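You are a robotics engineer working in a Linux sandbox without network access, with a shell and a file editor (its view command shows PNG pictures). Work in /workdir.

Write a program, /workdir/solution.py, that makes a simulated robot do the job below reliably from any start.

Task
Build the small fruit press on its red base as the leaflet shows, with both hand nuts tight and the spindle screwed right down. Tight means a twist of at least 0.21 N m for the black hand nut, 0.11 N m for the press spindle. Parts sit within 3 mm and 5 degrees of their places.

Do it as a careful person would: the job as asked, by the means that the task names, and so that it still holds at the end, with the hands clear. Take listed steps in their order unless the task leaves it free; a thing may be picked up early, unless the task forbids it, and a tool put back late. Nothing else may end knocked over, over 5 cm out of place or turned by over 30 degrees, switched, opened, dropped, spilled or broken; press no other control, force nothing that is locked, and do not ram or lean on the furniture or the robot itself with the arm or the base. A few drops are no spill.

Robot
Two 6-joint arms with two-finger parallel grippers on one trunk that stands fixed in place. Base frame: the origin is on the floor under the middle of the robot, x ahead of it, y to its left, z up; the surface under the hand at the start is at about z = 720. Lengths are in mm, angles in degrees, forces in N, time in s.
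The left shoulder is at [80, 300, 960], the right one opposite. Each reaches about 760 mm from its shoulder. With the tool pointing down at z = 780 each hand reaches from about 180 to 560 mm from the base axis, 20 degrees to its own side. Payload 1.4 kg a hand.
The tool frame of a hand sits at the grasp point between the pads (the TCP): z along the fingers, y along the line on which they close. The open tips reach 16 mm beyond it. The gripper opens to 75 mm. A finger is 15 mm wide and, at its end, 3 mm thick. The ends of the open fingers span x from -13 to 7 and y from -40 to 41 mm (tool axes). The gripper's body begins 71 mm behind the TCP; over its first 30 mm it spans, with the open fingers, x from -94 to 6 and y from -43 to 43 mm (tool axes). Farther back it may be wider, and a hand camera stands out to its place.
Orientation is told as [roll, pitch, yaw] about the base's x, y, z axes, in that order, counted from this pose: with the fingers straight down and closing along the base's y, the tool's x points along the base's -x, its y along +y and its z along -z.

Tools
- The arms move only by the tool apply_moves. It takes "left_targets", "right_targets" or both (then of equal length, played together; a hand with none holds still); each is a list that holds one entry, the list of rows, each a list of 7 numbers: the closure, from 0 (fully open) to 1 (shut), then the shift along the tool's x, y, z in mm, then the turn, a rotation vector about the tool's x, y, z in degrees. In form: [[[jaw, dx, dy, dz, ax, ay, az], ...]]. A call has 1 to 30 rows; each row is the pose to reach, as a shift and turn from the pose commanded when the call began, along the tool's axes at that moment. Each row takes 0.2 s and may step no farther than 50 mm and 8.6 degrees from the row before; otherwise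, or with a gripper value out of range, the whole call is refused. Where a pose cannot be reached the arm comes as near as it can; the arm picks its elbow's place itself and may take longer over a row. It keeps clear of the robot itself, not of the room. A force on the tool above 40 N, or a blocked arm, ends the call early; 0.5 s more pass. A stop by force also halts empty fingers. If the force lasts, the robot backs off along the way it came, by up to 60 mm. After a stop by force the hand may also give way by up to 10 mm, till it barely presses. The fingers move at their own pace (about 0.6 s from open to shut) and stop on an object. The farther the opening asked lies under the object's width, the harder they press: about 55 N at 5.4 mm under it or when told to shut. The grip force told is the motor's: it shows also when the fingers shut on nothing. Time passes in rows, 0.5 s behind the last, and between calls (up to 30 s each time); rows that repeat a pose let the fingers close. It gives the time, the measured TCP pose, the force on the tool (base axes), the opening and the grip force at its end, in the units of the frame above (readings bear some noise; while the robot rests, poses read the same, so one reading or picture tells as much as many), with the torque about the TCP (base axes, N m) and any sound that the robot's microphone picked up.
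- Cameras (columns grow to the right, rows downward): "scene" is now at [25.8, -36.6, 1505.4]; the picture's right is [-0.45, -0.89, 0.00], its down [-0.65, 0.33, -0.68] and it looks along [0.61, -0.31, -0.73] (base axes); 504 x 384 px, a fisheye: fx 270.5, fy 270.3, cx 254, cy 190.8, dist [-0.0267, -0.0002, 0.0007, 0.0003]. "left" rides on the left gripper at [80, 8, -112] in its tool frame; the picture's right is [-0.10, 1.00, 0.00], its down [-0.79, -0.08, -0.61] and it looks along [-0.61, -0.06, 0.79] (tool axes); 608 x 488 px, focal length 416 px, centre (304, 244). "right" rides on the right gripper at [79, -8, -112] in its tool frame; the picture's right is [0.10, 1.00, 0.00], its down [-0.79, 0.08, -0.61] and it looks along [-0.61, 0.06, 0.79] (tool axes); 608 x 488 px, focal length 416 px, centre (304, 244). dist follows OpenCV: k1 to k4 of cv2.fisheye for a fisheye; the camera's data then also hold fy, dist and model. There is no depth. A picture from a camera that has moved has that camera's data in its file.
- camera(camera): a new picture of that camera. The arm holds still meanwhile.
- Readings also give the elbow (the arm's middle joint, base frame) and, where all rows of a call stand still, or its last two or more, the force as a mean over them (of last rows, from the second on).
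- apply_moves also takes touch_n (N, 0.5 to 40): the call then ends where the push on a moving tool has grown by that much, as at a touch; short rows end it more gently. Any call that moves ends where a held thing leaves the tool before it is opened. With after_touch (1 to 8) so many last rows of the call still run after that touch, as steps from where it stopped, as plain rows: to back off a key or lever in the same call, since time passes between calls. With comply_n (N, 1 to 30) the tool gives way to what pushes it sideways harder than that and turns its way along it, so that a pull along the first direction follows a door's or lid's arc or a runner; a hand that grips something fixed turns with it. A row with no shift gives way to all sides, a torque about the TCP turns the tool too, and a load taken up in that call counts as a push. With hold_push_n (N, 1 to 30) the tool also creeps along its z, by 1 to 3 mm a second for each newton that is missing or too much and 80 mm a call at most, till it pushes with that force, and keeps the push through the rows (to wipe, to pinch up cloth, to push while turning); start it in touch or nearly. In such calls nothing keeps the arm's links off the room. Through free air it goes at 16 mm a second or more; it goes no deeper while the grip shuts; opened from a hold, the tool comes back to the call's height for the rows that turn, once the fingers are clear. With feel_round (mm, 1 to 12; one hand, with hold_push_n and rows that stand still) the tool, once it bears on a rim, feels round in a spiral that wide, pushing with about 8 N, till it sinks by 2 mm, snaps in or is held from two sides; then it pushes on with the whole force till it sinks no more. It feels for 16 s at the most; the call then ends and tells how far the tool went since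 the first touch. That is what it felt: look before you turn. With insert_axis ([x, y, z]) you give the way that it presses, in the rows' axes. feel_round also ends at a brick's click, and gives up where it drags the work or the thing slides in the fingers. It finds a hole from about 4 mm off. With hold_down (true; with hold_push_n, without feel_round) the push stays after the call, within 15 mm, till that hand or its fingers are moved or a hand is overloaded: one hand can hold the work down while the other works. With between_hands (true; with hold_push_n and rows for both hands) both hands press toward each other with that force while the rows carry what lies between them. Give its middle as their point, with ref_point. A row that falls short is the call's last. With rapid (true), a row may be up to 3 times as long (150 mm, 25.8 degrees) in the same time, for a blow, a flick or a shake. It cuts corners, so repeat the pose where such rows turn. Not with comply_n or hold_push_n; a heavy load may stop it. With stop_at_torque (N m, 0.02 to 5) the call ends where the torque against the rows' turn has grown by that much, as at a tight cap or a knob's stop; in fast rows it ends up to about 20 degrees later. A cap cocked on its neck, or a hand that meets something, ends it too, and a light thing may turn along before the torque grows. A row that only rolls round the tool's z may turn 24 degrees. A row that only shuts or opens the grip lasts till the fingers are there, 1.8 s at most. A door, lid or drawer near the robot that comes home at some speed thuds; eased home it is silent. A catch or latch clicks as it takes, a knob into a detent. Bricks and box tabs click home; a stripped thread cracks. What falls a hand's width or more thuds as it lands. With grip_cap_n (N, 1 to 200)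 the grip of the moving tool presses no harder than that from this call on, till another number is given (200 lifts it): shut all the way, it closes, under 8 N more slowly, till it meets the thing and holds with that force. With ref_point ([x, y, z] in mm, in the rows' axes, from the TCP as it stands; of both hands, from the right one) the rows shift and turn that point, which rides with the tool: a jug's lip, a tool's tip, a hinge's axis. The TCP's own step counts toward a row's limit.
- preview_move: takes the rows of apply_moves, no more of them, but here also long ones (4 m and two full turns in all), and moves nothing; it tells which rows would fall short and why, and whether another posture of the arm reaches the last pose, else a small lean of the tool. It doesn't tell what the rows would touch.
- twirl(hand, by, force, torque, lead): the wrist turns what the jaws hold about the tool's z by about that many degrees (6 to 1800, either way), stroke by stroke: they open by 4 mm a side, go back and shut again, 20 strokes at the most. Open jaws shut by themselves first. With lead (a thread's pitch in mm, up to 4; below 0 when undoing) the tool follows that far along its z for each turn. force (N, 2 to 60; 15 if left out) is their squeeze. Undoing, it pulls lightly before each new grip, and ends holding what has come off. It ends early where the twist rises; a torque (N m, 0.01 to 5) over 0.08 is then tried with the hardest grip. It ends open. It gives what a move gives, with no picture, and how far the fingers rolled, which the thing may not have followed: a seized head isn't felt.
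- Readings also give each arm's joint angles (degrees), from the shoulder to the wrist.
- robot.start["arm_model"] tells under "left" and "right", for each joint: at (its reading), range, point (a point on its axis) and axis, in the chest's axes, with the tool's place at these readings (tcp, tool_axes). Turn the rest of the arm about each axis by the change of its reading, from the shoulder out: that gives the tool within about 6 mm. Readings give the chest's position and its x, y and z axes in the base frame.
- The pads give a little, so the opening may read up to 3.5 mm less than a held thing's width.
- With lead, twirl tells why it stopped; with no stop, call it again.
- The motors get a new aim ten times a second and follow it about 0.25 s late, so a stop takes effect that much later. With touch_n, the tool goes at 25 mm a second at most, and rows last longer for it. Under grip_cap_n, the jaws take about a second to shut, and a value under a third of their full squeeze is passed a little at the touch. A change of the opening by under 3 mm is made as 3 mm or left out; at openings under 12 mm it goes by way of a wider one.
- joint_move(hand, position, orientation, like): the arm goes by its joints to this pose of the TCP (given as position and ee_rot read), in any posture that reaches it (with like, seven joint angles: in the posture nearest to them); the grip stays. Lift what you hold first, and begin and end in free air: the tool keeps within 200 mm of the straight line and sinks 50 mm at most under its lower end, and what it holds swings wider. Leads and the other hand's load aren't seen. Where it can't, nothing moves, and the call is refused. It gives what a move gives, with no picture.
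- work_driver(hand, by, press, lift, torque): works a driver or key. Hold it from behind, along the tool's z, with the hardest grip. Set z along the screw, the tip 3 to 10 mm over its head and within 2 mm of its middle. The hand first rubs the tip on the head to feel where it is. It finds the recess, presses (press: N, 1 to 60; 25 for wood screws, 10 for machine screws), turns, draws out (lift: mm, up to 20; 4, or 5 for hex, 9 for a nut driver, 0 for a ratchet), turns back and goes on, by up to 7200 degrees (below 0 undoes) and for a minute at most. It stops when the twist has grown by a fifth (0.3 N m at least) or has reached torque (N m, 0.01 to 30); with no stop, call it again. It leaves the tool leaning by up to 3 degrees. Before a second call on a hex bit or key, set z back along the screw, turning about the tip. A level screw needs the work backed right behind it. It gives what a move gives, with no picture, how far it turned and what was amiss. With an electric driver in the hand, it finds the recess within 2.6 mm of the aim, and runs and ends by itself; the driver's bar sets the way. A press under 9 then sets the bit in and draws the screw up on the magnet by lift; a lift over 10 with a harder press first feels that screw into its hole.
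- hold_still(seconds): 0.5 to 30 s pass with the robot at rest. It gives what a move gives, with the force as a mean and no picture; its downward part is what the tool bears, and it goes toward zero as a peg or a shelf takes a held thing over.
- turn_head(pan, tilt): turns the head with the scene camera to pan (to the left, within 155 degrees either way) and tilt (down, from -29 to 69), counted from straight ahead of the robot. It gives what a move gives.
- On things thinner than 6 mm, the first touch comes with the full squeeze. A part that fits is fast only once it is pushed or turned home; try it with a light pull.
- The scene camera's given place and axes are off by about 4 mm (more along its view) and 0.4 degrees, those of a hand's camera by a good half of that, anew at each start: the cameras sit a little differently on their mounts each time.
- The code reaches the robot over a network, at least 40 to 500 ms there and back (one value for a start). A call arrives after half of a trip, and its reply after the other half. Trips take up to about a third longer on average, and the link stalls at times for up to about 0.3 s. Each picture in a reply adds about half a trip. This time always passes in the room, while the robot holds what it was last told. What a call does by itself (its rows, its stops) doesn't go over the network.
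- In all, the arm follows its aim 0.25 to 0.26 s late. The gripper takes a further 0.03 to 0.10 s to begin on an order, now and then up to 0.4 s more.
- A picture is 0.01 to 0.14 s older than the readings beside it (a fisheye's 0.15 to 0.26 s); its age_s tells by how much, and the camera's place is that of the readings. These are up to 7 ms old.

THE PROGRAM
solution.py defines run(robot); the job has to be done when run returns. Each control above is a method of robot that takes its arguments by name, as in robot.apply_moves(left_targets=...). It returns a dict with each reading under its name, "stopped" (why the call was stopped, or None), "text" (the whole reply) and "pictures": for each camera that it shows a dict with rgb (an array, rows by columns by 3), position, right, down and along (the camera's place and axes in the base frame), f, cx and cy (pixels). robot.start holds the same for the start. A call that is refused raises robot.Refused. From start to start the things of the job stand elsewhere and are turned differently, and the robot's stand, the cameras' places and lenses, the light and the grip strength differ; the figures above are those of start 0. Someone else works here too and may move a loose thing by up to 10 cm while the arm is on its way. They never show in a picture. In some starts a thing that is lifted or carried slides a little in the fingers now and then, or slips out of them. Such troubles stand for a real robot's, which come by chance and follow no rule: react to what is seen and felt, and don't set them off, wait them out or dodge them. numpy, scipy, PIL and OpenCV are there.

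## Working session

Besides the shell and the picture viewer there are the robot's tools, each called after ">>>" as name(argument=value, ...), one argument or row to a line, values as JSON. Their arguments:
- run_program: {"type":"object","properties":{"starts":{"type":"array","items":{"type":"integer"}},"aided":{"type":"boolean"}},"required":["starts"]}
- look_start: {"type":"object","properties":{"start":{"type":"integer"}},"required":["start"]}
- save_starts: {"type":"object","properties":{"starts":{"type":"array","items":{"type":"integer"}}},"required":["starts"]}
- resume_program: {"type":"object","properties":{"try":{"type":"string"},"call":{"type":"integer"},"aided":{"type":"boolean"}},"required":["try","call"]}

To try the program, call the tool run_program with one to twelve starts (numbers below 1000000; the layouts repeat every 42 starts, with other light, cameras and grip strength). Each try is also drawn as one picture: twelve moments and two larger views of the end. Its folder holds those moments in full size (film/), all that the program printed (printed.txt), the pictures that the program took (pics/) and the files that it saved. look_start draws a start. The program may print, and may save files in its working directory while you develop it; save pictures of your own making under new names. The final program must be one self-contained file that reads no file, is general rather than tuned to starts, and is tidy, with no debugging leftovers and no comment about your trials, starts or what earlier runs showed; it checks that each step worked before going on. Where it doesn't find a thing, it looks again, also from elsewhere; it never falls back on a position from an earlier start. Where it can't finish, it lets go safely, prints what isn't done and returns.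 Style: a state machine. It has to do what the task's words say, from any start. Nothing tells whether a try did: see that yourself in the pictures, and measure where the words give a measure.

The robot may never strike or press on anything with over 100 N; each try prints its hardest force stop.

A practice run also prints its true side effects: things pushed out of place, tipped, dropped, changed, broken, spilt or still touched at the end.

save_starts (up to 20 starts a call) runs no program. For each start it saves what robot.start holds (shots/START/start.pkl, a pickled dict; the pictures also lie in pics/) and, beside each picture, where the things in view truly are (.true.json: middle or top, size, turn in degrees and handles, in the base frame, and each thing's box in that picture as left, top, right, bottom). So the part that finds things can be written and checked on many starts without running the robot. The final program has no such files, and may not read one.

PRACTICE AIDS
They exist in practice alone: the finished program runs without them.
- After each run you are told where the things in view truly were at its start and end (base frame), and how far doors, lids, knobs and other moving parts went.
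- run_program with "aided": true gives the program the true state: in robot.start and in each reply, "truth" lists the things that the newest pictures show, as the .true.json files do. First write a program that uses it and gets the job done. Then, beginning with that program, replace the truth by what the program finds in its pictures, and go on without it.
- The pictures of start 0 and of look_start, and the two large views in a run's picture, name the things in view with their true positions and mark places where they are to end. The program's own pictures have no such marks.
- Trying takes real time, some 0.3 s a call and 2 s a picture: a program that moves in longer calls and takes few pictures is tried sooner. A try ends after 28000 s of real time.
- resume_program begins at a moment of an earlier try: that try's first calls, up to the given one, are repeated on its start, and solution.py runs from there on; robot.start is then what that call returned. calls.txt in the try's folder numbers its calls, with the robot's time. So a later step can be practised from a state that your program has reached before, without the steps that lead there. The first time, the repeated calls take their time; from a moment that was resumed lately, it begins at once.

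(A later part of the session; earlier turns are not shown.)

```bash
cd /workdir; cat src/f_arm.py
```

```text
# ---------------------------------------------------------------- the room as far as it is known, and the arms

GEAR_PLAY = 0.1
STIFFNESS = np.array([80, 80, 80, 10, 10, 10.0])


class Trouble(Exception):
    """A step did not go as it should."""


class Thing:
    def __init__(self, name, shape, frame):
        self.name, self.shape, self.frame = name, shape, frame


class Room:
    """The things found so far. Whatever lies beyond the kit's area counts as occupied."""

    def __init__(self, base):
        self.base = base
        body = Shape()
        body.box(np.eye(4), 122, 400, TABLE, 930)
        for y in (300, -300):
            body.drum(65, y, 65, 930, 1000)
        self.things = [base, Thing("robot", body, np.eye(4))]
        self.far, self.right, self.left = base.frame[0, 3] + 200, base.frame[1, 3] - 400, base.frame[1, 3] + 400

    def clearance(self, points, ignore=()):
        flat = points.reshape(-1, 3)
        x, y, z = flat.T
        least = np.maximum(np.minimum(self.far - x, np.minimum(self.left - y, y - self.right)), z - TABLE - 240)
        least = np.minimum(np.maximum(least, 260 - x), z - TABLE)
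        for thing in self.things:
            if thing not in ignore:
                least = np.minimum(least, thing.shape.distance(carry(inv(thing.frame), flat), 90.0))
        return least.reshape(points.shape[:-1])


def heading(yaw, tilt):
    """The tool's orientation: leaning forward by tilt, with forward turned left by yaw."""
    return rot(Z * yaw) @ rot(-Y * tilt) @ DOWNWARD


def between(a, b, shares):
    """Frames on the straight way from a to b."""
    turn = rotvec(inv(a) @ b)
    return np.array([pose(a[:3, 3] + s * (b[:3, 3] - a[:3, 3]), a[:3, :3] @ rot(s * turn)) for s in shares])


def eased(count):
    """Shares of a way that takes count rows at full pace, with a gentle start and end."""
    pace = np.r_[0.5, np.ones(count - 1), 0.4, 0.1] if count > 1 else np.ones(1)
    return np.cumsum(pace) / pace.sum()


def apart(a, b):
    step = untwist(inv(a) @ b)
    return np.linalg.norm(step[:3]), np.linalg.norm(step[3:])


def hand_balls(opening):
    """Balls (x, y, z, radius) that stand for the hand in collision checks, in the tool's frame."""
    balls = []
    for finger in finger_sections(opening):
        for near, far, count in zip(finger, finger[1:], (5, 3, 2)):
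            for share in np.arange(count) / count:
                ring = near + share * (far - near)
                steps = np.linspace(0, 1, 3 if count == 5 else 6)[:, None]
                for a, b in ((0, 3), (1, 2)):
                    balls += [(*point, 0.0) for point in ring[a] + steps * (ring[b] - ring[a])]
    balls += [(x, y, -78, 16) for x in np.linspace(-80, -6, 5) for y in np.linspace(-33, 33, 5)]
    balls += [(-44, 0, -115, 40), (-44, 0, -150, 40), (0, 0, -130, 18), (30, 0, -130, 18), (58, 0, -125, 18),
              (84, 0, -118, 20)]
    return np.array(balls)


class Arm:
    """One arm. Its joints are the motors' readings; its frames are true ones."""

    def __init__(self, robot, side, room):
        self.robot, self.side, self.room = robot, side, room
        self.chain = Chain(robot.start, side)
        self.joints, self.slop = self.chain.rest, 0.0
        self.note(robot.start)
        self.told_mount = inv(self.chain.forward(self.joints)) @ View(robot.start["pictures"][side]).told
        self.calibration = Calibration(self.chain, self.told_mount)
        self.friction = Friction()
        self.wanted = self.command = self.joints
        self.bias = np.eye(4)
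        self.closure = 0.0
        self.load = self.in_hand = None

    def note(self, reply):
        rotation = Rotation.from_euler("xyz", reply[self.side + "_ee_rot"], degrees=True).as_matrix() @ DOWNWARD
        self.locate(pose(reply[self.side + "_position"], rotation), np.delete(reply[self.side + "_joint angles"], 2))
        self.opening = reply[self.side + "_opening"]
        self.force = np.array(reply[self.side + "_wrist_force"])
        self.moment = np.array(reply[self.side + "_moment"])

    def locate(self, read, seed):
        """Takes in a read pose. The first joint's link trails its motor within the gear's play."""
        joints = self.chain.solve(read, seed)[0]
        self.slop = np.clip(joints[0] - self.joints[0], -GEAR_PLAY, GEAR_PLAY)
        joints[0] -= self.slop
        self.joints = joints

    def frame_at(self, joints):
        return self.bias @ self.calibration.true(joints)

    @property
    def tool(self):
        return self.frame_at(self.joints)

    @property
    def eye(self):
        return self.tool @ self.calibration.mount

    def look(self):
        view = View(self.robot.camera(camera=self.side)["pictures"][self.side])
        self.locate(view.told @ inv(self.told_mount), self.joints)
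        return view

    def bearing(self, point):
        """The direction from the shoulder to a point."""
        x, y = (point - self.chain.points[0])[:2]
        return np.degrees(np.arctan2(y, x))

    def reach(self, frames):
        """The joints for each frame, and the degrees they have to spare (negative if out of reach)."""
        joints, miss = self.calibration.joints(frames, self.chain.rest)
        return joints, np.where(miss < 0.2, self.chain.slack(joints), -99.0)

    def clearance(self, joints, opening=None, ignore=(), laden=True):
        """For each joint vector, how far the hand, the forearm and the load stay from the room's things."""
        joints = np.atleast_2d(joints)
        balls = hand_balls(self.opening if opening is None else opening)
        if self.load and laden:
            skin = carry(self.in_hand, self.load.shape.points)
            balls = np.vstack([balls, np.c_[skin, np.abs(self.load.shape.radii)]])
        tools, pivots = self.calibration.true(joints), self.chain.links(joints)[2]
        points = balls[:, :3] @ tools[:, :3, :3].transpose(0, 2, 1) + tools[:, None, :3, 3]
        forearm = pivots[:, 3:4] + np.linspace(0, 0.6, 4)[:, None] * (pivots[:, 2:3] - pivots[:, 3:4])
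        points = np.concatenate([points, forearm, pivots[:, 4:]], 1)
        radii = np.r_[balls[:, 3], [45.0] * 6]
        return (self.room.clearance(points, (self.load, *ignore)) - radii).min(1)

    def lean(self, joints, force):
        """By how much the joints' commands must lead for the tool to push with this force."""
        tool, axes, points = self.chain.links(joints)
        torque = (axes[0] * np.cross(tool[0, :3, 3] - points[0], force)).sum(1) / 1000
        return np.degrees(torque / STIFFNESS)

    def send(self, commands, **options):
        """Runs one row for each joint command. Raises Trouble if the arm is stopped."""
        for first in range(0, len(commands), 20):
            chunk = np.array(commands[first:first + 20])
            back = inv(self.chain.forward(self.command))
            rows = [[self.closure, *untwist(back @ frame).tolist()] for frame in self.chain.forward(chunk)]
            reply = self.robot.apply_moves(**{self.side + "_targets": [rows]}, **options)
            self.note(reply)
            self.command = chunk[-1]
            if reply["stopped"] or "out of reach" in reply["text"]:
                self.wanted, self.command = self.joints, self.joints + self.friction.state[:, 0]
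                LOG('STOP', reply["stopped"], [l for l in reply["text"].split('\n') if 'reach' in l])
                raise Trouble(f"the {self.side} arm was stopped: {reply['stopped'] or 'out of reach'}")

    def follow(self, path, free=True, **options):
        """Leads the joints along a path: in free air from where they are, else from where they should be."""
        last = self.joints if free else self.wanted
        lead, commands, run = self.friction.bounded(self.command - last), [], np.zeros(6)
        for joints in path:
            lead = self.friction.lead(lead, joints - last)
            run = np.where(run * (joints - last) < 0, 0, run) + joints - last
            commands.append(joints + lead)
            last = joints
        self.wanted = last
        self.send(commands, **options)
        if free:
            self.friction.learn(self.command - self.joints, run)

    def path_through(self, frames):
        path, miss = self.calibration.joints(inv(self.bias) @ np.asarray(frames), self.joints)
        if miss.max() > 0.5:
            raise Trouble(f"the {self.side} arm can't reach there")
        return path

    def go(self, goal, pace=22.0, free=True):
        """Goes straight to the goal, by at most pace mm a row."""
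        start = self.tool if free else self.frame_at(self.wanted)
        shift, turn = apart(start, goal)
        count = int(max(shift / pace, turn / 6.0)) + 1
        self.follow(self.path_through(between(start, goal, eased(count))), free)

    def settle(self, goal, within=0.6):
        """Goes to the goal through free air and corrects what is left over."""
        for _ in range(4):
            self.go(goal)
            if np.abs((self.tool - goal)[:3, 3] * (1, 1, 0.6)).max() < within:
                break

    def route(self, goal):
        """The joint path to the goal that keeps best clear of the room, of those tried."""
        start, best = self.joints, (-np.inf, None)
        ends = self.clearance([start, goal])
        lifts = [np.zeros(6)] + [np.array([0, -1.0, 0, 0.5, 0, 0]) * k for k in (7, 14, 24)]
        lifts += [np.array([0, -1.5, 0.8, 0.5, 0, 0]) * k for k in (10, 20)]
        for first, last in sorted(itertools.product(lifts, lifts), key=lambda pair: np.abs(pair).sum()):
            corners = np.clip([start, start + first, goal + last, goal], self.chain.low + 2, self.chain.high - 2)
            path = np.vstack([np.linspace(a, b, int(np.abs((b - a) * (1, 1, 1, .5, .5, .4)).max() / 1.5) + 2)
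                              for a, b in zip(corners, corners[1:])])
            places = self.chain.forward(path)[:, :3, 3]
            gone = np.r_[0, np.cumsum(np.linalg.norm(np.diff(places, axis=0), axis=1))]
            wanted = np.minimum(25, np.minimum(ends[0] + 0.15 * gone, ends[1] + 0.15 * (gone[-1] - gone)) - 2)
            spare = (self.clearance(path) - wanted).min()
            if spare > best[0]:
                best = spare, path
            if spare >= 0:
                break
        if best[0] < 0:
            LOG('route', best[0], ends)
        if best[0] < -12:
            raise Trouble(f"no clear way for the {self.side} arm")
        return best[1]

    def travel(self, goal):
        """Goes to the goal frame by a clear way."""
        joints, slack = self.reach(goal)
        if slack < 0:
            raise Trouble(f"the {self.side} arm can't reach there")
        path = self.route(joints)
        frames = self.chain.forward(path)
        steps = np.array([apart(a, b) for a, b in zip(frames, frames[1:])]) / ((32 if self.load else 38), 7.0)
        gone = np.r_[0, np.cumsum(steps.max(1) + 1e-9)]
        marks = eased(int(gone[-1]) + 1) * gone[-1]
        self.bias = np.eye(4)
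        self.follow(np.array([np.interp(marks, gone, column) for column in path.T]).T)

    def set_opening(self, opening, **options):
        """Moves the fingers, with the arm at ease where it is."""
        self.closure = float(np.clip(1 - opening / 75.0, 0, 1))
        self.follow([self.joints] * 3, **options)

    def viewpoint(self, point, yaw, tilt, distance):
        """The tool's frame from which the camera sees the point, beside the fingers, at this distance."""
        spot = self.calibration.mount[:3, 3] + distance * unit(np.array([-0.38, 0, 1]))
        rotation = heading(self.bearing(point) + yaw, tilt)
        return pose(point - rotation @ spot, rotation)

    def screens(self, ignore=()):
        """Everything that may hide something from the hand's camera."""
        back, hand = inv(self.eye), inv(self.calibration.mount)
        found = [(make_gripper(self.opening), hand, 1.5)]
        return found + [(thing.shape, hand @ self.in_hand if thing is self.load else back @ thing.frame, 1.5)
                        for thing in self.room.things if thing not in ignore]

    def park(self):
        outward = np.sign(self.chain.points[0, 1])
        self.travel(pose((240, outward * 480, TABLE + 310), heading(outward * 45, 10)))

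    def find_mount(self, view):
        """Where the camera sits on the hand, from the fingers' outline, and the share of it that was seen."""
        mount = self.told_mount
        fit = Fit(view, [make_fingers(self.opening)], lambda x: [inv(mount @ twist(x))], [2, 2, 3, 0.2, 0.2, 0.2])
        fit.search(20)
        fit.refine((4, 2, 1, 0.6))
        LOG('mount', fit.x, fit.share)
        return fit.x, fit.share[0]

    def sight_base(self, view):
        """Measures the camera's pose from the base in the view. An empty hand learns from it for good."""
        base, eye = self.room.base, self.eye
        doubt = self.calibration.doubt(self.joints)[0]
        fit = Fit(view, [base.shape], lambda x: [inv(eye @ twist(x)) @ base.frame], 3 * doubt, self.screens([base]))
        if doubt[3:].max() > 0.4:
            fit.search(70, [(0, 0, 0, 0, 0, roll) for roll in doubt[5] * np.linspace(-2, 2, 5)])
            fit.refine((5, 3))
        fit.refine()
        LOG('  base', self.side, fit.x, fit.found, fit.share)
        if fit.found[0] < 60 or fit.share[0] < 0.65:
            return False
        if not self.load:
            self.calibration.learn(self.joints, eye @ twist(fit.x), 4 * fit.covariance)
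        self.bias = eye @ twist(fit.x) @ inv(self.calibration.true(self.joints) @ self.calibration.mount)
        return True

    def calibrate(self):
        """Looks at the base from the places of which the calibration knows least."""
        centre = self.room.base.frame[:3, 3] + 60 * Z
        frames = np.array([self.viewpoint(centre, yaw, tilt, distance) for yaw in range(-80, 81, 20)
                           for tilt in (5, 15, 25, 35, 45) for distance in (300, 360, 420)])
        joints, slack = self.reach(frames)
        merit = np.where((slack > 8) & (self.clearance(joints) > 35), 0.0, -np.inf)
        choice, mounts, seen = (merit - np.abs(joints - self.chain.rest).sum(1)).argmax(), [], 0
        for _ in range(14):
            self.travel(frames[choice])
            view = self.look()
            if not mounts:
                offset, share = self.find_mount(view)
                if share > 0.8:
                    mounts.append(offset)
                    self.calibration.mount = self.told_mount @ twist(offset)
            seen += bool(mounts) and self.sight_base(view)
            if seen == 8:
                return
            merit[choice] = -np.inf
            choice = (merit + np.linalg.norm(self.calibration.doubt(joints) / Calibration.SCATTER, axis=1)).argmax()
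        raise Trouble(f"the {self.side} hand's camera did not find the base")
```

```bash
cd /workdir; cat src/g_plan.py src/h_hand.py; cat dev/devlog.py dev/e2.py
```

```text
# ---------------------------------------------------------------- ways to hold the parts

HALVES = (0, 180)
ROUND = tuple(range(0, 360, 12))
APPROACH_PLAY = 12.0
FINGERTIP = np.array([1.0, 0, 15.5])


class Grip:
    """The fingertips go to a point of the part and close along the part's y, turned by yaw."""

    def __init__(self, point, yaw, tilt, width, play):
        rotation = heading(yaw, tilt)
        self.frame = pose(np.asarray(point, float) - rotation @ FINGERTIP, rotation)
        self.tilt, self.width, self.play = tilt, width, play


class Kind:
    """A sort of part: its shape, the turns that leave it the same, its grips, and how far it is lifted out."""

    def __init__(self, shape, turns, holds, lift, tilts=range(0, 50, 5)):
        self.shape, self.turns, self.lift = shape, turns, lift
        self.grips = [Grip(point, yaw, tilt, width, play) for point, yaw, width, play in holds for tilt in tilts]


KINDS = {
    "stave": Kind(make_stave(), HALVES, [((0, 0, 80), 0, 31, 4), ((0, 0, 77), 90, 12, 6)], 35),
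    "hoop": Kind(make_hoop(), ROUND, [((0, 68.4, 7), yaw, 16, 6) for yaw in HALVES], 30),
    "plunger": Kind(make_plunger(), ROUND, [((0, 0, 106), 0, 28, 10)], 30),
    "cap": Kind(make_cap(), ROUND, [((0, 0, 4), 0, 30, 10)], 25),
    "crossbar": Kind(make_bar(), HALVES, [((0, 0, 5), 0, 34, 10)], 30),
    "nut": Kind(make_nut(), ROUND, [((0, 0, 6), 0, 32, 10)], 25),
    "spindle": Kind(make_spindle(), HALVES, [((0, 0, 53), 0, 28, 10)], 40),
}


def rate_holds(arm, frames, grips, rise, ignore, extra=0.0):
    """How well the arm can hold the part at each frame with each grip, there and raised by rise."""
    merits = np.full((len(frames), len(grips)), -np.inf)
    tools = np.array([[frame @ grip.frame for grip in grips] for frame in frames])
    facing = wrap(np.degrees(np.arctan2(-tools[..., 0, 1], tools[..., 1, 1])) - arm.bearing(frames[0][:3, 3]))
    rows, columns = np.nonzero(np.abs(facing) < 112)
    joints, slack = arm.reach(tools[rows, columns])
    slack = np.minimum(slack, arm.reach(pose(rise * Z) @ tools[rows, columns])[1])
    for width, play in {(grip.width, grip.play) for grip in grips}:
        some = np.flatnonzero((slack > 3) & np.array([grips[column].width == width for column in columns]))
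        if len(some):
            room = arm.clearance(joints[some], width + play + extra, ignore, laden=False)
            tilts = np.array([grips[column].tilt for column in columns[some]])
            merits[rows[some], columns[some]] = (np.minimum(room, 8) + 3 * np.minimum(room - 1, 0) - 0.06 * tilts
                                                 + 0.4 * np.minimum(slack[some], 14)
                                                 - 0.015 * np.abs(facing[rows[some], columns[some]]))
    return merits


def spun(frame, turns):
    return [frame @ upright(0, 0, 0, turn) for turn in turns]


class Plan:
    """Which arm takes a thing by which grip, how the thing is turned for that, and its seat."""

    def __init__(self, merit, arm, thing, grip, turn, seat):
        self.merit, self.arm, self.thing, self.grip, self.turn, self.seat = merit, arm, thing, grip, turn, seat


def rate_picks(arm, thing):
    kind = KINDS[thing.name]
    return rate_holds(arm, spun(thing.frame, kind.turns), kind.grips, kind.lift, [thing], APPROACH_PLAY)


def best_plan(arm, thing, picks, seats, places):
    kind = KINDS[thing.name]
    total = picks.max(0) + places.max(0)
    best = total.argmax()
    return Plan(total[best], arm, thing, kind.grips[best], kind.turns[picks[:, best].argmax()],
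                seats[places[:, best].argmax()])


def plan_move(arms, thing, seats, rise):
    """The best way for one of the arms to bring the thing to one of the seats."""
    plans = [best_plan(arm, thing, rate_picks(arm, thing), seats,
                       rate_holds(arm, seats, KINDS[thing.name].grips, rise, [thing])) for arm in arms]
    return max(plans, key=lambda plan: plan.merit)


def plan_staves(arms, staves, pockets):
    """Shares out the staves among the pockets, which are filled in the given order; a plan for each pocket."""
    room, kind = arms[0].room, KINDS["stave"]
    picks = [[rate_picks(arm, stave) for arm in arms] for stave in staves]
    present, table = list(room.things), []
    for pocket in pockets:
        seats = spun(pocket, HALVES)
        places = [rate_holds(arm, seats, kind.grips, 40, staves) for arm in arms]
        table.append([max((best_plan(arm, stave, pick, seats, place) for arm, pick, place in zip(arms, own, places)),
                          key=lambda plan: plan.merit) for stave, own in zip(staves, picks)])
        room.things.append(Thing("stave", kind.shape, pocket))
    room.things[:] = present
    merits = np.maximum([[plan.merit for plan in row] for row in table], -1000)
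    return [table[i][j] for i, j in zip(*linear_sum_assignment(merits, maximize=True))]


# ---------------------------------------------------------------- taking and placing

def fit_thing(arm, view, thing, sigma, reach=0):
    """Fits a thing that stands in the room; reach is how many pixels from its known place it is sought."""
    placed = inv(arm.eye) @ thing.frame
    fit = Fit(view, [thing.shape], lambda x: [placed @ twist(x)], sigma, arm.screens([thing]))
    if reach:
        fit.search(reach)
        fit.refine((3, 2))
    fit.refine()
    LOG('  fit', thing.name, fit.x, fit.found, fit.share)
    SHOW(thing.name, view, fit)
    return fit


def update(arm, view, thing, sigma, reach=0):
    fit = fit_thing(arm, view, thing, sigma, reach)
    if fit.found[0] < 15 or fit.share[0] < 0.65:
        raise Trouble(f"the {thing.name} is not where it was")
    thing.frame = thing.frame @ twist(fit.x)


def look_at_load(arm, view):
    """Measures how the load lies in the hand."""
    hand, held = inv(arm.calibration.mount), arm.in_hand
    fit = Fit(view, [arm.load.shape], lambda x: [hand @ twist(x) @ held], [2, 0.7, 2, 1.5, 2, 1.5], arm.screens([arm.load]))
    fit.refine((5, 3, 2, 1.2, 0.8, 0.6))
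    LOG('  load', arm.load.name, fit.x, fit.found, fit.share, 'sd', np.sqrt(np.diag(fit.covariance)), 'op', arm.opening)
    SHOW('load', view, fit)
    arm.in_hand = twist(fit.x) @ held


def take(plan):
    arm, thing, grip = plan.arm, plan.thing, plan.grip
    thing.frame = thing.frame @ upright(0, 0, 0, plan.turn)
    arm.set_opening(grip.width + grip.play + APPROACH_PLAY)
    backs = np.array([thing.frame @ grip.frame @ pose((0, 0, -back)) for back in (110, 90, 70, 50)])
    joints, slack = arm.reach(backs)
    arm.travel(backs[((slack > 2) & (arm.clearance(joints) > 8)).argmax()])
    update(arm, arm.look(), thing, [10, 10, 1.5, 0.7, 0.7, 3], 25)
    arm.go(thing.frame @ grip.frame @ pose((0, 0, -38)))
    update(arm, arm.look(), thing, [2, 2, 1, 0.5, 0.5, 1])
    arm.settle(thing.frame @ grip.frame, 1.0)
    held = inv(arm.tool) @ thing.frame
    LOG('  grasp err', untwist(inv(thing.frame @ grip.frame) @ arm.tool))
    arm.set_opening(0)
    LOG('  opening', arm.opening)
    arm.load, arm.in_hand = thing, shifted(held, -Y * carry(held, carry(grip.frame, FINGERTIP))[1])
    arm.go(shifted(arm.tool, KINDS[thing.name].lift * Z), 10)


def hover(arm, seat, height, rounds=3):
    """Brings the load to this height over its seat, and lines it up by the camera."""
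    tops = np.array([shifted(seat, rise * Z) @ inv(arm.in_hand) for rise in height + np.array([85, 60, 40, 20, 0])])
    joints, slack = arm.reach(tops)
    arm.travel(tops[(slack > 2).argmax()])
    arm.go(shifted(seat, (height + 6) * Z) @ inv(arm.in_hand))
    view = arm.look()
    look_at_load(arm, view)
    arm.sight_base(view)
    arm.settle(shifted(seat, height * Z) @ inv(arm.in_hand), 0.5)
    LOG('  hover err', untwist(inv(seat) @ arm.tool @ arm.in_hand))


def height_over(arm, seat):
    return (arm.tool @ arm.in_hand)[2, 3] - seat[2, 3]


def slide(arm, seat, offsets):
    """Leads the load through offsets from its seat, given in the seat's axes, come what may."""
    arm.follow(arm.path_through([seat @ pose(offset) @ inv(arm.in_hand) for offset in offsets]), free=False)


def insert(arm, seat, rim, sweep):
    """Lowers the load into its seat. Where it lands on the rim, sweeps it about until it sinks."""
    arm.go(shifted(seat, (rim - 6) * Z) @ inv(arm.in_hand), 3, free=False)
    for width in (1.5, 2.5, 4.0, None):
        LOG('  insert', width, untwist(inv(seat) @ arm.tool @ arm.in_hand), arm.force)
        if height_over(arm, seat) < rim - 2.5:
            break
        if width is None:
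            raise Trouble(f"the {arm.load.name} does not go in")
        slide(arm, seat, [(x, y, rim - 6) for x, y in sweep(width)])
    arm.go(shifted(seat, -5 * Z) @ inv(arm.in_hand), 4, free=False)
    LOG('  seated', untwist(inv(seat) @ arm.tool @ arm.in_hand), arm.force)


def to_and_fro(width):
    return [(0, width * y) for y in np.interp(np.arange(1, 21), (0, 5, 15, 20), (0, 1, -1, 0))]


def release(arm, grip):
    thing = arm.load
    thing.frame = arm.tool @ arm.in_hand
    arm.load = None
    arm.set_opening(grip.width + grip.play)
    arm.go(arm.tool @ pose((0, 0, -45)), 12)


import pickle as _pk, time as _tm
np.set_printoptions(precision=2,suppress=True,linewidth=220)
_T0=_tm.time()
def LOG(*a):
    with open('log.txt','a') as f: print('%.0f'%(_tm.time()-_T0),*[round(float(x),2) if isinstance(x,(float,np.floating)) else x for x in a],file=f)
def DUMP(name,o): _pk.dump(o,open(name,'wb'))
_N=[0]
def SHOW(name,view,fit,sc=2):
    im=cv2.resize((255*(view.rgb[...,::-1]/255).clip(0,1)**0.7).astype('u1'),None,fx=sc,fy=sc,interpolation=cv2.INTER_CUBIC); P=[]
    for t in fit.traces():
        t.scan(3); pl,w=t.match(np.zeros(len(t.points)),0.7); P+=list(t.pixels)
        for p,ww in zip(t.pixels,w): cv2.circle(im,tuple(np.round(((p+0.5)*sc-0.5)*8).astype(int)),10,(0,255,0) if ww>0.3 else (255,0,255),-1,cv2.LINE_AA,3)
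    if view.bend is None: im=im[::-1,::-1]
    _N[0]+=1; cv2.imwrite('f%03d_%s.jpg'%(_N[0],name),im,[cv2.IMWRITE_JPEG_QUALITY,85])
    with open('log.txt','a') as f: print('      -> f%03d'%_N[0],file=f)
REC=[]
def find_base(view,shape):
    f=Fit(view,[shape],lambda x:[inv(view.told)@upright(470+x[0],-40+x[1],TABLE,x[2])],[100,100,10])
    f.search(40,[(0,0,a) for a in range(-12,13,4)]); f.refine((1.5,0.8,0.6)); return view.told@f.scene(f.x)[0]
KIND={'oak stave':'stave','iron hoop':'hoop','wooden plunger':'plunger','brass thrust cap':'cap','black hand nut':'nut','red crossbar':'crossbar','press spindle':'spindle'}
def setup(robot):
    robot.turn_head(pan=-5,tilt=58)
    B=make_base(); W=upright(474,-59,720)
    room=Room(Thing('base',B,W)); room.far=720;room.right=-480
    arms=[Arm(robot,s,room) for s in ('left','right')]
    for a in arms: a.park()
    r=robot.camera(camera='scene')
    for t in r['truth']:
        if t['name'] in KIND:
            k=KIND[t['name']]; room.things.append(Thing(k,KINDS[k].shape,upright(*t['centre'][:2],t['foot_top_z'][0],t['yaw']+90*(k=='spindle'))))
    for sg in (1,-1):
        st=[t for t in room.things if t.name=='stave' and sg*t.frame[1,3]>0]
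        room.things.append(Thing('rack',make_rack(),upright(*np.mean([t.frame[:2,3] for t in st],0),720,yaw_of(st[0].frame))))
    if not any(t.name=='spindle' for t in room.things): room.things.append(Thing('spindle',KINDS['spindle'].shape,upright(577,247,726,9)))
    room.things.append(Thing('holder',make_holder(),[t for t in room.things if t.name=='spindle'][0].frame))
    for a in arms: a.calibrate(); LOG(a.calibration.x,a.friction.state.T); a.park()
    return room,arms
def staves(robot,room,arms):
    W=room.base.frame
    pockets=[W@upright(0,0,FLOOR,a)@pose((POCKET_RADIUS,0,0)) for a in (36,-36,108,-108,180,0,72,-72,144,-144)]
    plans=plan_staves(arms,[t for t in room.things if t.name=='stave'],pockets); last=None
    for p in plans:
        a=p.arm; LOG('STAVE',a.side,p.merit,p.grip.width,p.grip.tilt,p.thing.frame[:3,3],p.seat[:3,3])
        if last and last is not a: last.park()
        last=a; take(p); hover(a,p.seat,30)
        n=plans.index(p); err=lambda: untwist(inv(p.seat)@a.tool@a.in_hand)
        if n%3==2:
            a.go(p.seat@pose((0,1.5,23))@inv(a.in_hand),3); LOG('  before',err())
            r=robot.apply_moves(**{a.side+'_targets':[[[1.0,0,0,0,0,0,0]]*3]},hold_push_n=8,feel_round=4,insert_axis=(a.tool[:3,:3].T@-Z).tolist())
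            a.note(r); LOG('  feel',err(),a.force,r['t'],r['stopped'],[l for l in r['text'].split('\n') if not l.startswith(('left_','right_','chest','head','t:'))])
            a.wanted=a.joints; a.command=a.joints+a.friction.state[:,0]; a.friction.covariance[:,0,0]+=1
            if err()[2]>18: a.go(shifted(a.tool,25*Z)); a.settle(shifted(p.seat,28*Z)@inv(a.in_hand))
        off=np.zeros(3)
        for k,dy in enumerate((0,0,.5,-.5,0,1,-1,0,.5,-.5,1.5,-1.5)):
            if err()[2]<18.5: break
            if k:
                a.follow(a.path_through([p.seat@pose(off+(0,dy,z))@inv(a.in_hand) for z in (24,27,30)]))
            a.follow(a.path_through([p.seat@pose(off+(0,dy,z))@inv(a.in_hand) for z in (27,24.5,22,19.5,17,15)]),False)
            e=err(); LOG('  peck',k,dy,off,e); off[:2]-=0.6*(e[:2]-(0,dy))
        a.go(shifted(p.seat,-5*Z)@inv(a.in_hand),4,free=False); LOG('  seated',err(),a.force)
        if n<2:
            for d in ((0,0,-15,0,0,0),(0,0,-25,0,0,0),(10,0,-15,0,0,0),(-10,0,-15,0,0,0),(0,10,-15,0,0,0),(0,-10,-15,0,0,0),(0,0,-10,0,0,4),(0,0,-10,0,0,-4),(0,0,-10,3,0,0),(0,0,-10,-3,0,0),(0,0,-5,0,0,0)):
                a.go(p.seat@twist(np.array(d,float))@inv(a.in_hand),5,free=False); a.follow([a.wanted]*3,False); REC.append((a.joints,a.command,a.force,a.moment,a.chain.links(a.joints))); DUMP('rec.pkl',REC); LOG('  probe',d,err(),a.force,a.moment)
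        release(a,p.grip); p.thing.frame=p.seat; update(a,a.look(),p.thing,[2,2,3,2,2,2],10); LOG('  placed',untwist(inv(p.seat)@p.thing.frame))
    last.park()
def run(robot):
    room,arms=setup(robot); staves(robot,room,arms)
```

```bash
cd /workdir; grep -v "^      ->" runs/013_start0/log.txt | tail -150; tail -5 runs/013_start0/calls.txt
```

```text
14   base left [ 2.7  -1.38 -4.34 -0.22  0.21  0.45] [476] [0.83]
20   base left [-3.29 -0.49  2.87 -0.09  0.25  0.54] [520] [0.89]
24   base left [-0.82 -0.48 -1.74 -0.17  0.05  0.12] [564] [0.89]
26   base left [-1.02  0.32 -1.01  0.04  0.08 -0.05] [486] [0.87]
29   base left [-0.73  0.44 -1.06  0.06  0.06  0.06] [627] [0.92]
34   base left [-0.1  -0.61 -0.96 -0.06  0.07 -0.08] [553] [0.89]
38   base left [-0.62 -0.04 -0.39  0.03  0.11  0.07] [613] [0.93]
38 [-0.07  0.2   0.16 -0.06 -0.29 -2.97  0.1   0.16  0.31  0.04 -0.08  0.08  0.    0.07  0.13  0.13  0.02  0.   -0.57 -0.45  0.01  0.3  -0.77  0.01  1.86 -0.82 -0.72  0.11 -0.03  0.04] [[-0.03  0.23 -0.15  0.08  0.01  0.08]
 [ 0.22  0.37  0.19  0.07  0.2   0.14]]
43 mount [ 0.1  -0.01 -0.62  0.08  0.01 -0.02] [0.96]
44   base right [-0.75  3.87 -4.46  3.01 -2.31 -3.18] [663] [0.9]
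47   base right [-5.58 -2.39  2.11 -0.57  0.21  0.11] [449] [0.85]
53   base right [-0.92 -3.29  0.2  -0.39  0.22 -0.24] [532] [0.87]
57   base right [ 0.82 -2.7  -2.62  0.3   0.07  0.02] [530] [0.84]
60   base right [-0.31  1.69 -0.06  0.21  0.12  0.  ] [596] [0.92]
63   base right [ 0.99 -1.17 -0.27 -0.13 -0.25  0.11] [488] [0.8]
66   base right [-0.48  0.36 -0.56  0.1  -0.04  0.12] [562] [0.89]
69   base right [-0.44 -0.01 -0.39 -0.01 -0.09 -0.11] [581] [0.9]
69 [ 0.68  0.86 -0.3   3.14  3.47 -0.33  0.05  0.09  0.27  0.03 -0.1  -0.01  0.    0.04  0.09  0.21  0.02  0.    8.76  2.56 -2.63  0.04 -1.17  0.08  1.06 -0.47 -0.46  0.07  0.05  0.01] [[-0.13 -0.05  0.09 -0.1  -0.1  -0.04]
 [ 0.32  0.29  0.19  0.18  0.26  0.12]]
73 STAVE right 24.59 31 20 [ 469. -231.  728.] [526.26 -21.03 745.8 ]
77   fit stave [-2.2  -2.96  0.24 -0.12 -0.09  0.22] [44] [0.92]
80   fit stave [-0.02 -0.47  0.16 -0.06  0.01  0.  ] [43] [1.]
81   grasp err [-0.45  0.12  0.1  -0.18 -0.2   0.02]
83   opening 30.2
88 route -8.82 [14.36 45.  ]
100   load stave [-0.58  0.11 -0.23  0.3   0.99  0.04] [59] [0.98] sd [0.54 0.22 0.73 0.4  0.32 0.74] op 30.0
100   base right [ 1.1  -0.14  0.84  0.1   0.2  -0.02] [172] [0.86]
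105   hover err [ 0.55 -0.57 30.21  0.01 -0.08 -0.15]
107   peck 0 0 [0. 0. 0.] [ 0.01  0.1  21.63  0.03 -0.25  0.15]
110   peck 1 0 [-0.01 -0.06  0.  ] [ 0.09  0.52 22.12  0.01 -0.37 -0.04]
114   peck 2 0.5 [-0.06 -0.37  0.  ] [ 0.25  0.06 21.64 -0.08 -0.26 -0.  ]
117   peck 3 -0.5 [-0.22 -0.11  0.  ] [ 0.28 -2.3  21.75 -0.08 -0.37 -0.28]
121   peck 4 0 [-0.38  0.97  0.  ] [-0.15  0.45 21.61 -0.08 -0.46  0.02]
124   peck 5 1 [-0.29  0.71  0.  ] [-0.7   2.05 13.92 -0.01 -0.08 -0.15]
127   seated [-1.25  0.45 -0.45  0.11 -0.05 -0.01] [-0.1 -0.7  2.7]
130   probe (0, 0, -15, 0, 0, 0) [-0.98 -0.03 -0.95  0.01 -0.16 -0.12] [0.  0.  4.7] [-0.21  0.09 -0.01]
133   probe (0, 0, -25, 0, 0, 0) [-0.7  -0.01 -1.87  0.01 -0.25 -0.1 ] [ 0.4 -0.1  7.8] [-0.29  0.24 -0.01]
136   probe (10, 0, -15, 0, 0, 0) [-0.92  0.59 -1.12  0.11  1.23 -0.01] [-4.5 -3.3  4. ] [-0.15  0.03  0.04]
140   probe (-10, 0, -15, 0, 0, 0) [-0.97 -0.42 -0.37 -0.08 -1.93 -0.02] [2.5 2.3 1.3] [-0.18  0.18 -0.04]
143   probe (0, 10, -15, 0, 0, 0) [-0.06  2.28 -0.89 -0.77 -0.47 -0.24] [-2.5 -4.5  2.8] [-0.05  0.05  0.07]
146   probe (0, -10, -15, 0, 0, 0) [-0.32 -0.92 -0.81  1.06 -0.35  0.05] [-5.  -1.4  2.8] [-0.09  0.08 -0.06]
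150   probe (0, 0, -10, 0, 0, 4) [ 0.    1.78  0.24  1.04 -0.46  1.53] [0.8 0.8 0.4] [-0.02  0.21 -0.31]
153   probe (0, 0, -10, 0, 0, -4) [ 0.46  0.35 -0.26 -0.2  -0.56 -1.89] [1.9 0.7 2. ] [-0.13  0.2   0.27]
157   probe (0, 0, -10, 3, 0, 0) [-0.07  0.17 -0.5   1.98 -0.29 -0.18] [-3.7  0.   1.1] [-0.48 -0.3  -0.16]
161   probe (0, 0, -10, -3, 0, 0) [ 0.91  0.42  0.37 -2.63 -0.57 -0.18] [-0.6 -1.5  1.2] [0.14 0.19 0.06]
164   probe (0, 0, -5, 0, 0, 0) [ 0.7   0.03 -0.3   0.1  -0.36 -0.21] [-0.6 -0.3  0.3] [-0.06  0.01  0.01]
167   fit stave [-0.69  0.55  0.24  0.2   0.02 -0.14] [57] [0.93]
167   placed [-0.69  0.55  0.24  0.2   0.02 -0.14]
167 STAVE left 22.59 31 35 [560. 116. 728.] [526.26 -96.97 745.8 ]
174   fit stave [-0.82  0.98 -0.48 -0.02  0.01 -0.95] [38] [0.97]
176   fit stave [-0.38 -0.72  0.03  0.03  0.02  0.19] [33] [0.94]
177   grasp err [ 0.71  0.61 -0.3   0.11  0.09 -0.08]
178   opening 30.0
189   load stave [-0.03  0.02 -0.02 -0.05  1.05 -0.47] [59] [0.98] sd [0.59 0.23 0.71 0.62 0.44 0.79] op 30.0
189   base left [ 0.53  1.88  1.57  0.24  0.05 -0.01] [68] [0.77]
194   hover err [ 0.65 -0.2  31.72 -0.09 -0.12  0.17]
196   peck 0 0 [0. 0. 0.] [-0.38  0.59 21.47  0.07 -0.1   0.07]
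199   peck 1 0 [ 0.23 -0.35  0.  ] [-0.3   0.18 21.27 -0.02 -0.1   0.02]
203   peck 2 0.5 [ 0.4  -0.46  0.  ] [-2.38  0.36 12.19  0.03  0.41 -0.07]
205   seated [-1.54  0.67 -0.76  0.05  0.12 -0.01] [ 0.7 -0.7  3.9]
209   probe (0, 0, -15, 0, 0, 0) [ 1.17  0.03 -1.25  0.01 -0.38  0.03] [ 1.2 -2.2  6.6] [0.1  0.22 0.02]
212   probe (0, 0, -25, 0, 0, 0) [ 1.82 -0.25 -2.21 -0.04 -0.79  0.06] [-0.9 -0.6  8.4] [0.16 0.26 0.07]
215   probe (10, 0, -15, 0, 0, 0) [ 1.56 -0.47 -1.27  0.07  1.11  0.07] [-3.9  2.4  5.3] [0.12 0.2  0.04]
219   probe (-10, 0, -15, 0, 0, 0) [ 1.81 -0.71 -0.68 -0.17 -2.39  0.05] [ 1.  -1.5  2. ] [ 0.03  0.05 -0.01]
222   probe (0, 10, -15, 0, 0, 0) [ 2.11  1.12 -1.45 -0.69 -0.92 -0.51] [-5.6  3.2  3.1] [0.05 0.09 0.08]
226   probe (0, -10, -15, 0, 0, 0) [ 2.1  -1.65 -1.04  0.84 -0.73  0.21] [-3.5  5.1  4. ] [ 0.04  0.08 -0.08]
230   probe (0, 0, -10, 0, 0, 4) [ 1.88  0.46 -0.1   0.7  -0.75  1.49] [0.6 1.1 1. ] [-0.03 -0.08 -0.33]
233   probe (0, 0, -10, 0, 0, -4) [ 1.62 -0.08 -0.88 -0.23 -0.78 -1.46] [-2. -1.  2.] [-0.12 -0.13  0.42]
237   probe (0, 0, -10, 3, 0, 0) [ 1.87 -0.23 -0.38  2.11 -0.68 -0.05] [-2.3  3.5  2. ] [-0.19  0.24 -0.09]
240   probe (0, 0, -10, -3, 0, 0) [ 1.98 -0.42 -0.3  -2.38 -0.77 -0.15] [ 1.3 -2.   2.3] [ 0.3  -0.11  0.16]
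243   probe (0, 0, -5, 0, 0, 0) [ 1.92 -0.73 -0.13 -0.22 -0.6   0.1 ] [1.3 0.2 0. ] [-0.01  0.03  0.02]
248   fit stave [-0.49 -0.01  0.43  0.07  0.29  0.32] [61] [1.]
248   placed [-0.49 -0.01  0.43  0.07  0.29  0.32]
248 STAVE right 25.05 31 0 [ 383. -233.  728.] [454.04   2.44 745.8 ]
257   fit stave [-2.47 -2.26 -0.2  -0.06 -0.24  0.37] [63] [0.93]
259   fit stave [ 0.01 -0.88  0.58 -0.02  0.04  0.33] [67] [0.99]
260   grasp err [-0.02 -0.23 -0.17  0.05  0.09 -0.02]
262   opening 30.0
273   load stave [-0.62  0.31 -0.98  0.32  0.96  0.48] [55] [0.92] sd [0.53 0.25 0.79 0.28 0.23 0.65] op 30.0
274   base right [-0.68 -1.37  1.26 -0.01  0.   -0.17] [355] [0.84]
278   hover err [ 0.33 -0.2  30.14 -0.03 -0.03  0.11]
280   before [-0.58  0.59 23.09 -0.03 -0.03  0.17]
301   feel [-4.28  4.7  18.54  2.12  1.28  0.2 ] [ 7.3  0.8 10.5] 317.2 None ["right joints allow a turn about the tool's z of: [10.0, -80.0]", 'the right tool went since the first touch: [0.4, -0.8, -0.4]']
311   peck 0 0 [0. 0. 0.] [-1.38 -3.19  3.96 -0.92 -0.04  0.21]
313   seated [-1.31 -2.77 -2.29 -0.83 -0.04  0.23] [2.6 1.6 6.6]
317   fit stave [-0.62 -0.94 -0.16  0.02 -0.36  0.48] [54] [0.95]
317   placed [-0.62 -0.94 -0.16  0.02 -0.36  0.48]
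317 STAVE right 26.34 31 0 [ 426. -232.  728.] [ 454.04 -120.44  745.8 ]
322   fit stave [-2.15 -3.54  0.05 -0.11 -0.17  0.29] [62] [0.91]
324   fit stave [-0.21 -0.05  0.69  0.   -0.07  0.12] [68] [1.]
328   grasp err [-1.58 -0.13 -0.83 -0.01 -0.47 -0.18]
329   opening 30.0
345   load stave [-0.42 -0.11 -1.26 -0.79  0.45  0.2 ] [68] [1.] sd [0.42 0.16 0.65 0.18 0.21 0.6 ] op 30.0
345   base right [ 0.24  1.15  1.94 -0.04  0.21 -0.06] [327] [0.85]
349   hover err [-0.71  0.41 29.43  0.18  0.13  0.03]
351   peck 0 0 [0. 0. 0.] [ 0.39 -1.18 22.21 -0.22 -0.16 -0.06]
355   peck 1 0 [-0.24  0.71  0.  ] [ 0.48  0.08 21.97 -0.02 -0.26 -0.07]
359   peck 2 0.5 [-0.52  0.66  0.  ] [-0.16  0.57 14.45 -0.01 -0.26  0.03]
361   seated [-0.17  0.05  0.06  0.08 -0.06 -0.02] [-0.1  0.5  4.2]
366   fit stave [ 0.44 -0.32  1.85  0.04 -0.43  0.21] [64] [0.94]
366   placed [ 0.44 -0.32  1.85  0.04 -0.43  0.21]
366 STAVE right 26.56 31 0 [ 512. -230.  728.] [409.4 -59.  745.8]
368 route -5.96 [18.71 32.18]
372   fit stave [-0.95 -3.88 -0.35 -0.17  0.2   0.36] [66] [0.97]
374   fit stave [-0.63  0.71  0.48  0.08 -0.07 -0.16] [67] [0.99]
378   grasp err [ 2.48 -1.04  3.27  0.14  0.65 -0.14]
379   opening 30.0
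392   load stave [0.65 0.25 0.4  0.16 0.31 0.42] [57] [0.98] sd [0.54 0.26 0.78 0.27 0.24 0.63] op 30.0
392   base right [ 0.57  0.34  0.58  0.05  0.12 -0.06] [363] [0.87]
397   hover err [ 1.28 -0.64 30.38 -0.09 -0.15  0.04]
399   peck 0 0 [0. 0. 0.] [ 0.88 -0.43 21.36 -0.09  0.05  0.05]
403   peck 1 0 [-0.53  0.26  0.  ] [-1.22  0.51 11.78  0.1   0.35 -0.02]
406   seated [-0.85  0.46 -0.43 -0.    0.45 -0.06] [2.9 1.9 5.4]
409   fit stave [-0.21  0.33  0.    0.31  0.15  0.23] [61] [0.92]
409   placed [-0.21  0.33  0.    0.31  0.15  0.23]
409 STAVE right 20.2 12 25 [431. 110. 728.] [538.6 -59.  745.8]
414   fit stave [-2.25  0.76 -0.04  0.26  0.14 -0.35] [74] [0.8]
416   fit stave [-0.66  0.2   0.16 -0.01 -0.02  0.28] [82] [0.8]
419   grasp err [ 0.11  0.06 -0.17  0.13 -0.01  0.07]
420   opening 11.0
424 route -5.1 [11.65  6.67]
433   load stave [-0.08  0.17 -0.95  0.61  0.22  0.04] [26] [0.9] sd [1.02 0.13 1.26 0.33 0.92 0.56] op 11.0
434   base right [1.05 0.49 1.63 0.23 0.22 0.03] [177] [0.84]
439   hover err [-4.   -1.45 29.47 -0.04  0.53 -0.  ]
441   before [-5.03 -1.36 24.12 -0.55  0.6   0.06]
447   feel [-0.94  1.02  1.91 -0.56  0.23 -0.24] [1.1 0.3 0.9] 455.6 stopped in row 3 (right hand): it sank and bears again, or is held from two sides; the commanded pose is now the measured one ["right joints allow a turn about the tool's z of: [30.0, -50.0]", 'the right tool went since the first touch: [3.8, 2.6, -22.7]', 'stopped in row 3 (right hand): it sank and bears again, or is held from two sides; the commanded pose is now the measured one']
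449   seated [-0.74  0.82  0.6   0.05 -0.06  0.06] [1.8 0.  1.5]
453   fit stave [ 0.06 -0.01  1.02  0.78 -0.44  0.56] [55] [0.79]
453   placed [ 0.06 -0.01  1.02  0.78 -0.44  0.56]
453 STAVE right 14.96 31 35 [474. 112. 728.] [493.96   2.44 745.8 ]
458   fit stave [-0.94  0.27 -0.56  0.13 -0.15 -0.63] [58] [0.94]
460   fit stave [ 0.17 -1.11  0.35  0.    0.06  0.  ] [56] [0.97]
464   grasp err [-0.53  1.94  0.33 -0.22 -0.25 -0.04]
465   opening 30.0
481   load stave [ 1.75  0.32 -0.55  0.1   0.21 -0.13] [56] [0.93] sd [0.57 0.21 0.71 0.71 0.44 0.94] op 30.0
481   base right [-0.01  0.6   0.1   0.05  0.09  0.11] [10] [0.77]
486   hover err [-0.12 -0.04 28.16 -0.08  0.01  0.02]
488   peck 0 0 [0. 0. 0.] [ 4.62 -3.45 24.6  -0.6  -0.8  -0.05]
492   peck 1 0 [-2.77  2.07  0.  ] [-1.28  0.61 23.   -0.29 -0.39  0.11]
496   peck 2 0.5 [-2.   1.7  0. ] [-2.83  0.26 11.67 -0.34  0.31 -0.36]
499   seated [-2.23 -0.41  0.64 -0.26  0.42 -0.3 ] [-1.2 -2.3  5.4]
503   fit stave [-1.28 -0.88  0.57  0.1   0.15 -0.04] [59] [0.98]
503   placed [-1.28 -0.88  0.57  0.1   0.15 -0.04]
503 STAVE right 19.27 12 10 [ 340. -234.  728.] [ 493.96 -120.44  745.8 ]
508   fit stave [-2.04 -3.9   0.4   0.09  0.25 -0.09] [87] [0.84]
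510   fit stave [-0.24  1.62  0.56  0.11 -0.11  0.5 ] [81] [0.79]
513   grasp err [ 0.33 -1.72 -0.36  0.26 -0.    0.2 ]
515   opening 11.2
528 STOP stopped in row 3 (right hand): the force on the tool passed its limit at 40 N (the readings are from after the stop); the commanded pose is now the measured one []
282 521.8 s apply_moves
283 523.2 s apply_moves
284 525.3 s apply_moves
285 531.5 s apply_moves
286 532.9 s apply_moves
```

View /workdir/start0/pics/000_scene.png

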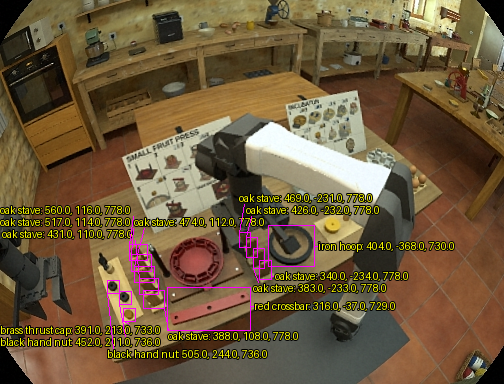

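```bash
cd /workdir; ls runs/013_start0 | head -80 | tr '\n' ' '; ls runs/013_start0/film; ls runs/013_start0/pics | tail -5; cat runs/013_start0/printed.txt | tail -20; cat dev/core.py dev/fs.py dev/mm.py
```

```text
calls.txt f001_stave.jpg f002_stave.jpg f003_load.jpg f004_stave.jpg f005_stave.jpg f006_stave.jpg f007_load.jpg f008_stave.jpg f009_stave.jpg f010_stave.jpg f011_load.jpg f012_stave.jpg f013_stave.jpg f014_stave.jpg f015_load.jpg f016_stave.jpg f017_stave.jpg f018_stave.jpg f019_load.jpg f020_stave.jpg f021_stave.jpg f022_stave.jpg f023_load.jpg f024_stave.jpg f025_stave.jpg f026_stave.jpg f027_load.jpg f028_stave.jpg f029_stave.jpg f030_stave.jpg film film.png log.txt pics printed.txt rec.pkl solution.py 00_0s.png
01_22s.png
02_47s.png
03_73s.png
04_104s.png
05_133s.png
06_178s.png
07_226s.png
08_281s.png
09_355s.png
10_447s.png
11_533s.png
315_right.png
318_right.json
318_right.png
320_right.json
320_right.png
  File "solution.py", line 1296, in run
    room,arms=setup(robot); staves(robot,room,arms)
                            ~~~~~~^^^^^^^^^^^^^^^^^
  File "solution.py", line 1274, in staves
    last=a; take(p); hover(a,p.seat,30)
                     ~~~~~^^^^^^^^^^^^^
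  File "solution.py", line 1187, in hover
    arm.go(shifted(seat, (height + 6) * Z) @ inv(arm.in_hand))
    ~~~~~~^^^^^^^^^^^^^^^^^^^^^^^^^^^^^^^^^^^^^^^^^^^^^^^^^^^^
  File "solution.py", line 911, in go
    self.follow(self.path_through(between(start, goal, eased(count))), free)
    ~~~~~~~~~~~^^^^^^^^^^^^^^^^^^^^^^^^^^^^^^^^^^^^^^^^^^^^^^^^^^^^^^^^^^^^^
  File "solution.py", line 896, in follow
    self.send(commands, **options)
    ~~~~~~~~~^^^^^^^^^^^^^^^^^^^^^
  File "solution.py", line 884, in send
    raise Trouble(f"the {self.side} arm was stopped: {reply['stopped'] or 'out of reach'}")
<run_path>.Trouble: the right arm was stopped: stopped in row 3 (right hand): the force on the tool passed its limit at 40 N (the readings are from after the stop); the commanded pose is now the measured one
import sys,glob,pickle; sys.path.insert(0,'/workdir/dev')
for _f in sorted(glob.glob('/workdir/src/*.py')): exec(compile(open(_f).read(),_f,'exec'))
exec(open('/workdir/dev/parts_p.py').read())
np.set_printoptions(precision=2,suppress=True,linewidth=200)
def LOG(*a): pass
def mkview(rgb):
    return View(dict(rgb=rgb,f=415.7,cx=304,cy=244,position=(0,0,0),right=X,down=Y,along=Z))
def draw(view,traces,sc=2,g=0.7):
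    im=cv2.resize((255*(view.rgb[...,::-1]/255).clip(0,1)**g).astype('u1'),None,fx=sc,fy=sc,interpolation=cv2.INTER_CUBIC)
    for t in traces:
        t.scan(3); pl,w=t.match(np.zeros(len(t.points)),0.7)
        for p,ww in zip(t.pixels,w): cv2.circle(im,tuple(np.round(((p+0.5)*sc-0.5)*8).astype(int)),8,(0,255,0) if ww>0.3 else (255,0,255),-1,cv2.LINE_AA,3)
    return im[::-1,::-1].copy() if view.bend is None else im
def crop(view,traces,sc=3,size=150,g=0.7):
    im=draw(view,traces,sc,g); p=np.vstack([t.pixels for t in traces]); c=(p.min(0)+p.max(0))/2 if len(p) else np.array([300,240])
    if view.bend is None: c=np.array([view.width,view.height])-c
    return cv2.getRectSubPix(im,(int(size*sc),int(size*sc)),tuple(map(float,c*sc)))
def sheet(ims,cols,name='/workdir/dev/m.png'):
    ims=list(ims)
    while len(ims)%cols: ims.append(ims[0]*0)
    cv2.imwrite(name,np.vstack([np.hstack(ims[i:i+cols]) for i in range(0,len(ims),cols)]))
import sys,cv2,glob,numpy as np
# fs.py run cols scale n n n ...
run,cols,sc=sys.argv[1],int(sys.argv[2]),float(sys.argv[3]); ims=[]
d=glob.glob(f'/workdir/runs/{run}*')[0]
for n in sys.argv[4:]:
    f=glob.glob(f'{d}/f{int(n):03d}_*')[0]; im=cv2.resize(cv2.imread(f),(int(1216*sc),int(976*sc)),interpolation=cv2.INTER_AREA); cv2.putText(im,f.split('/')[-1],(4,14),0,0.5,(0,255,255),1); ims.append(im)
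while len(ims)%cols: ims.append(ims[0]*0)
cv2.imwrite('/workdir/dev/m.png',np.vstack([np.hstack(ims[i:i+cols]) for i in range(0,len(ims),cols)]))
import sys,cv2,numpy as np
# usage: mm.py out cols rot(0/1) files...
out,cols,rot=sys.argv[1],int(sys.argv[2]),int(sys.argv[3]); ims=[]
for f in sys.argv[4:]:
    im=cv2.imread(f)
    if rot: im=im[::-1,::-1].copy()
    if im.shape[:2]!=(488,608): im=cv2.resize(im,(608,488))
    cv2.putText(im,f.split('/')[-1],(4,14),0,0.5,(0,255,255),1); ims.append(im)
while len(ims)%cols: ims.append(ims[0]*0)
cv2.imwrite(out,np.vstack([np.hstack(ims[i:i+cols]) for i in range(0,len(ims),cols)]))
```

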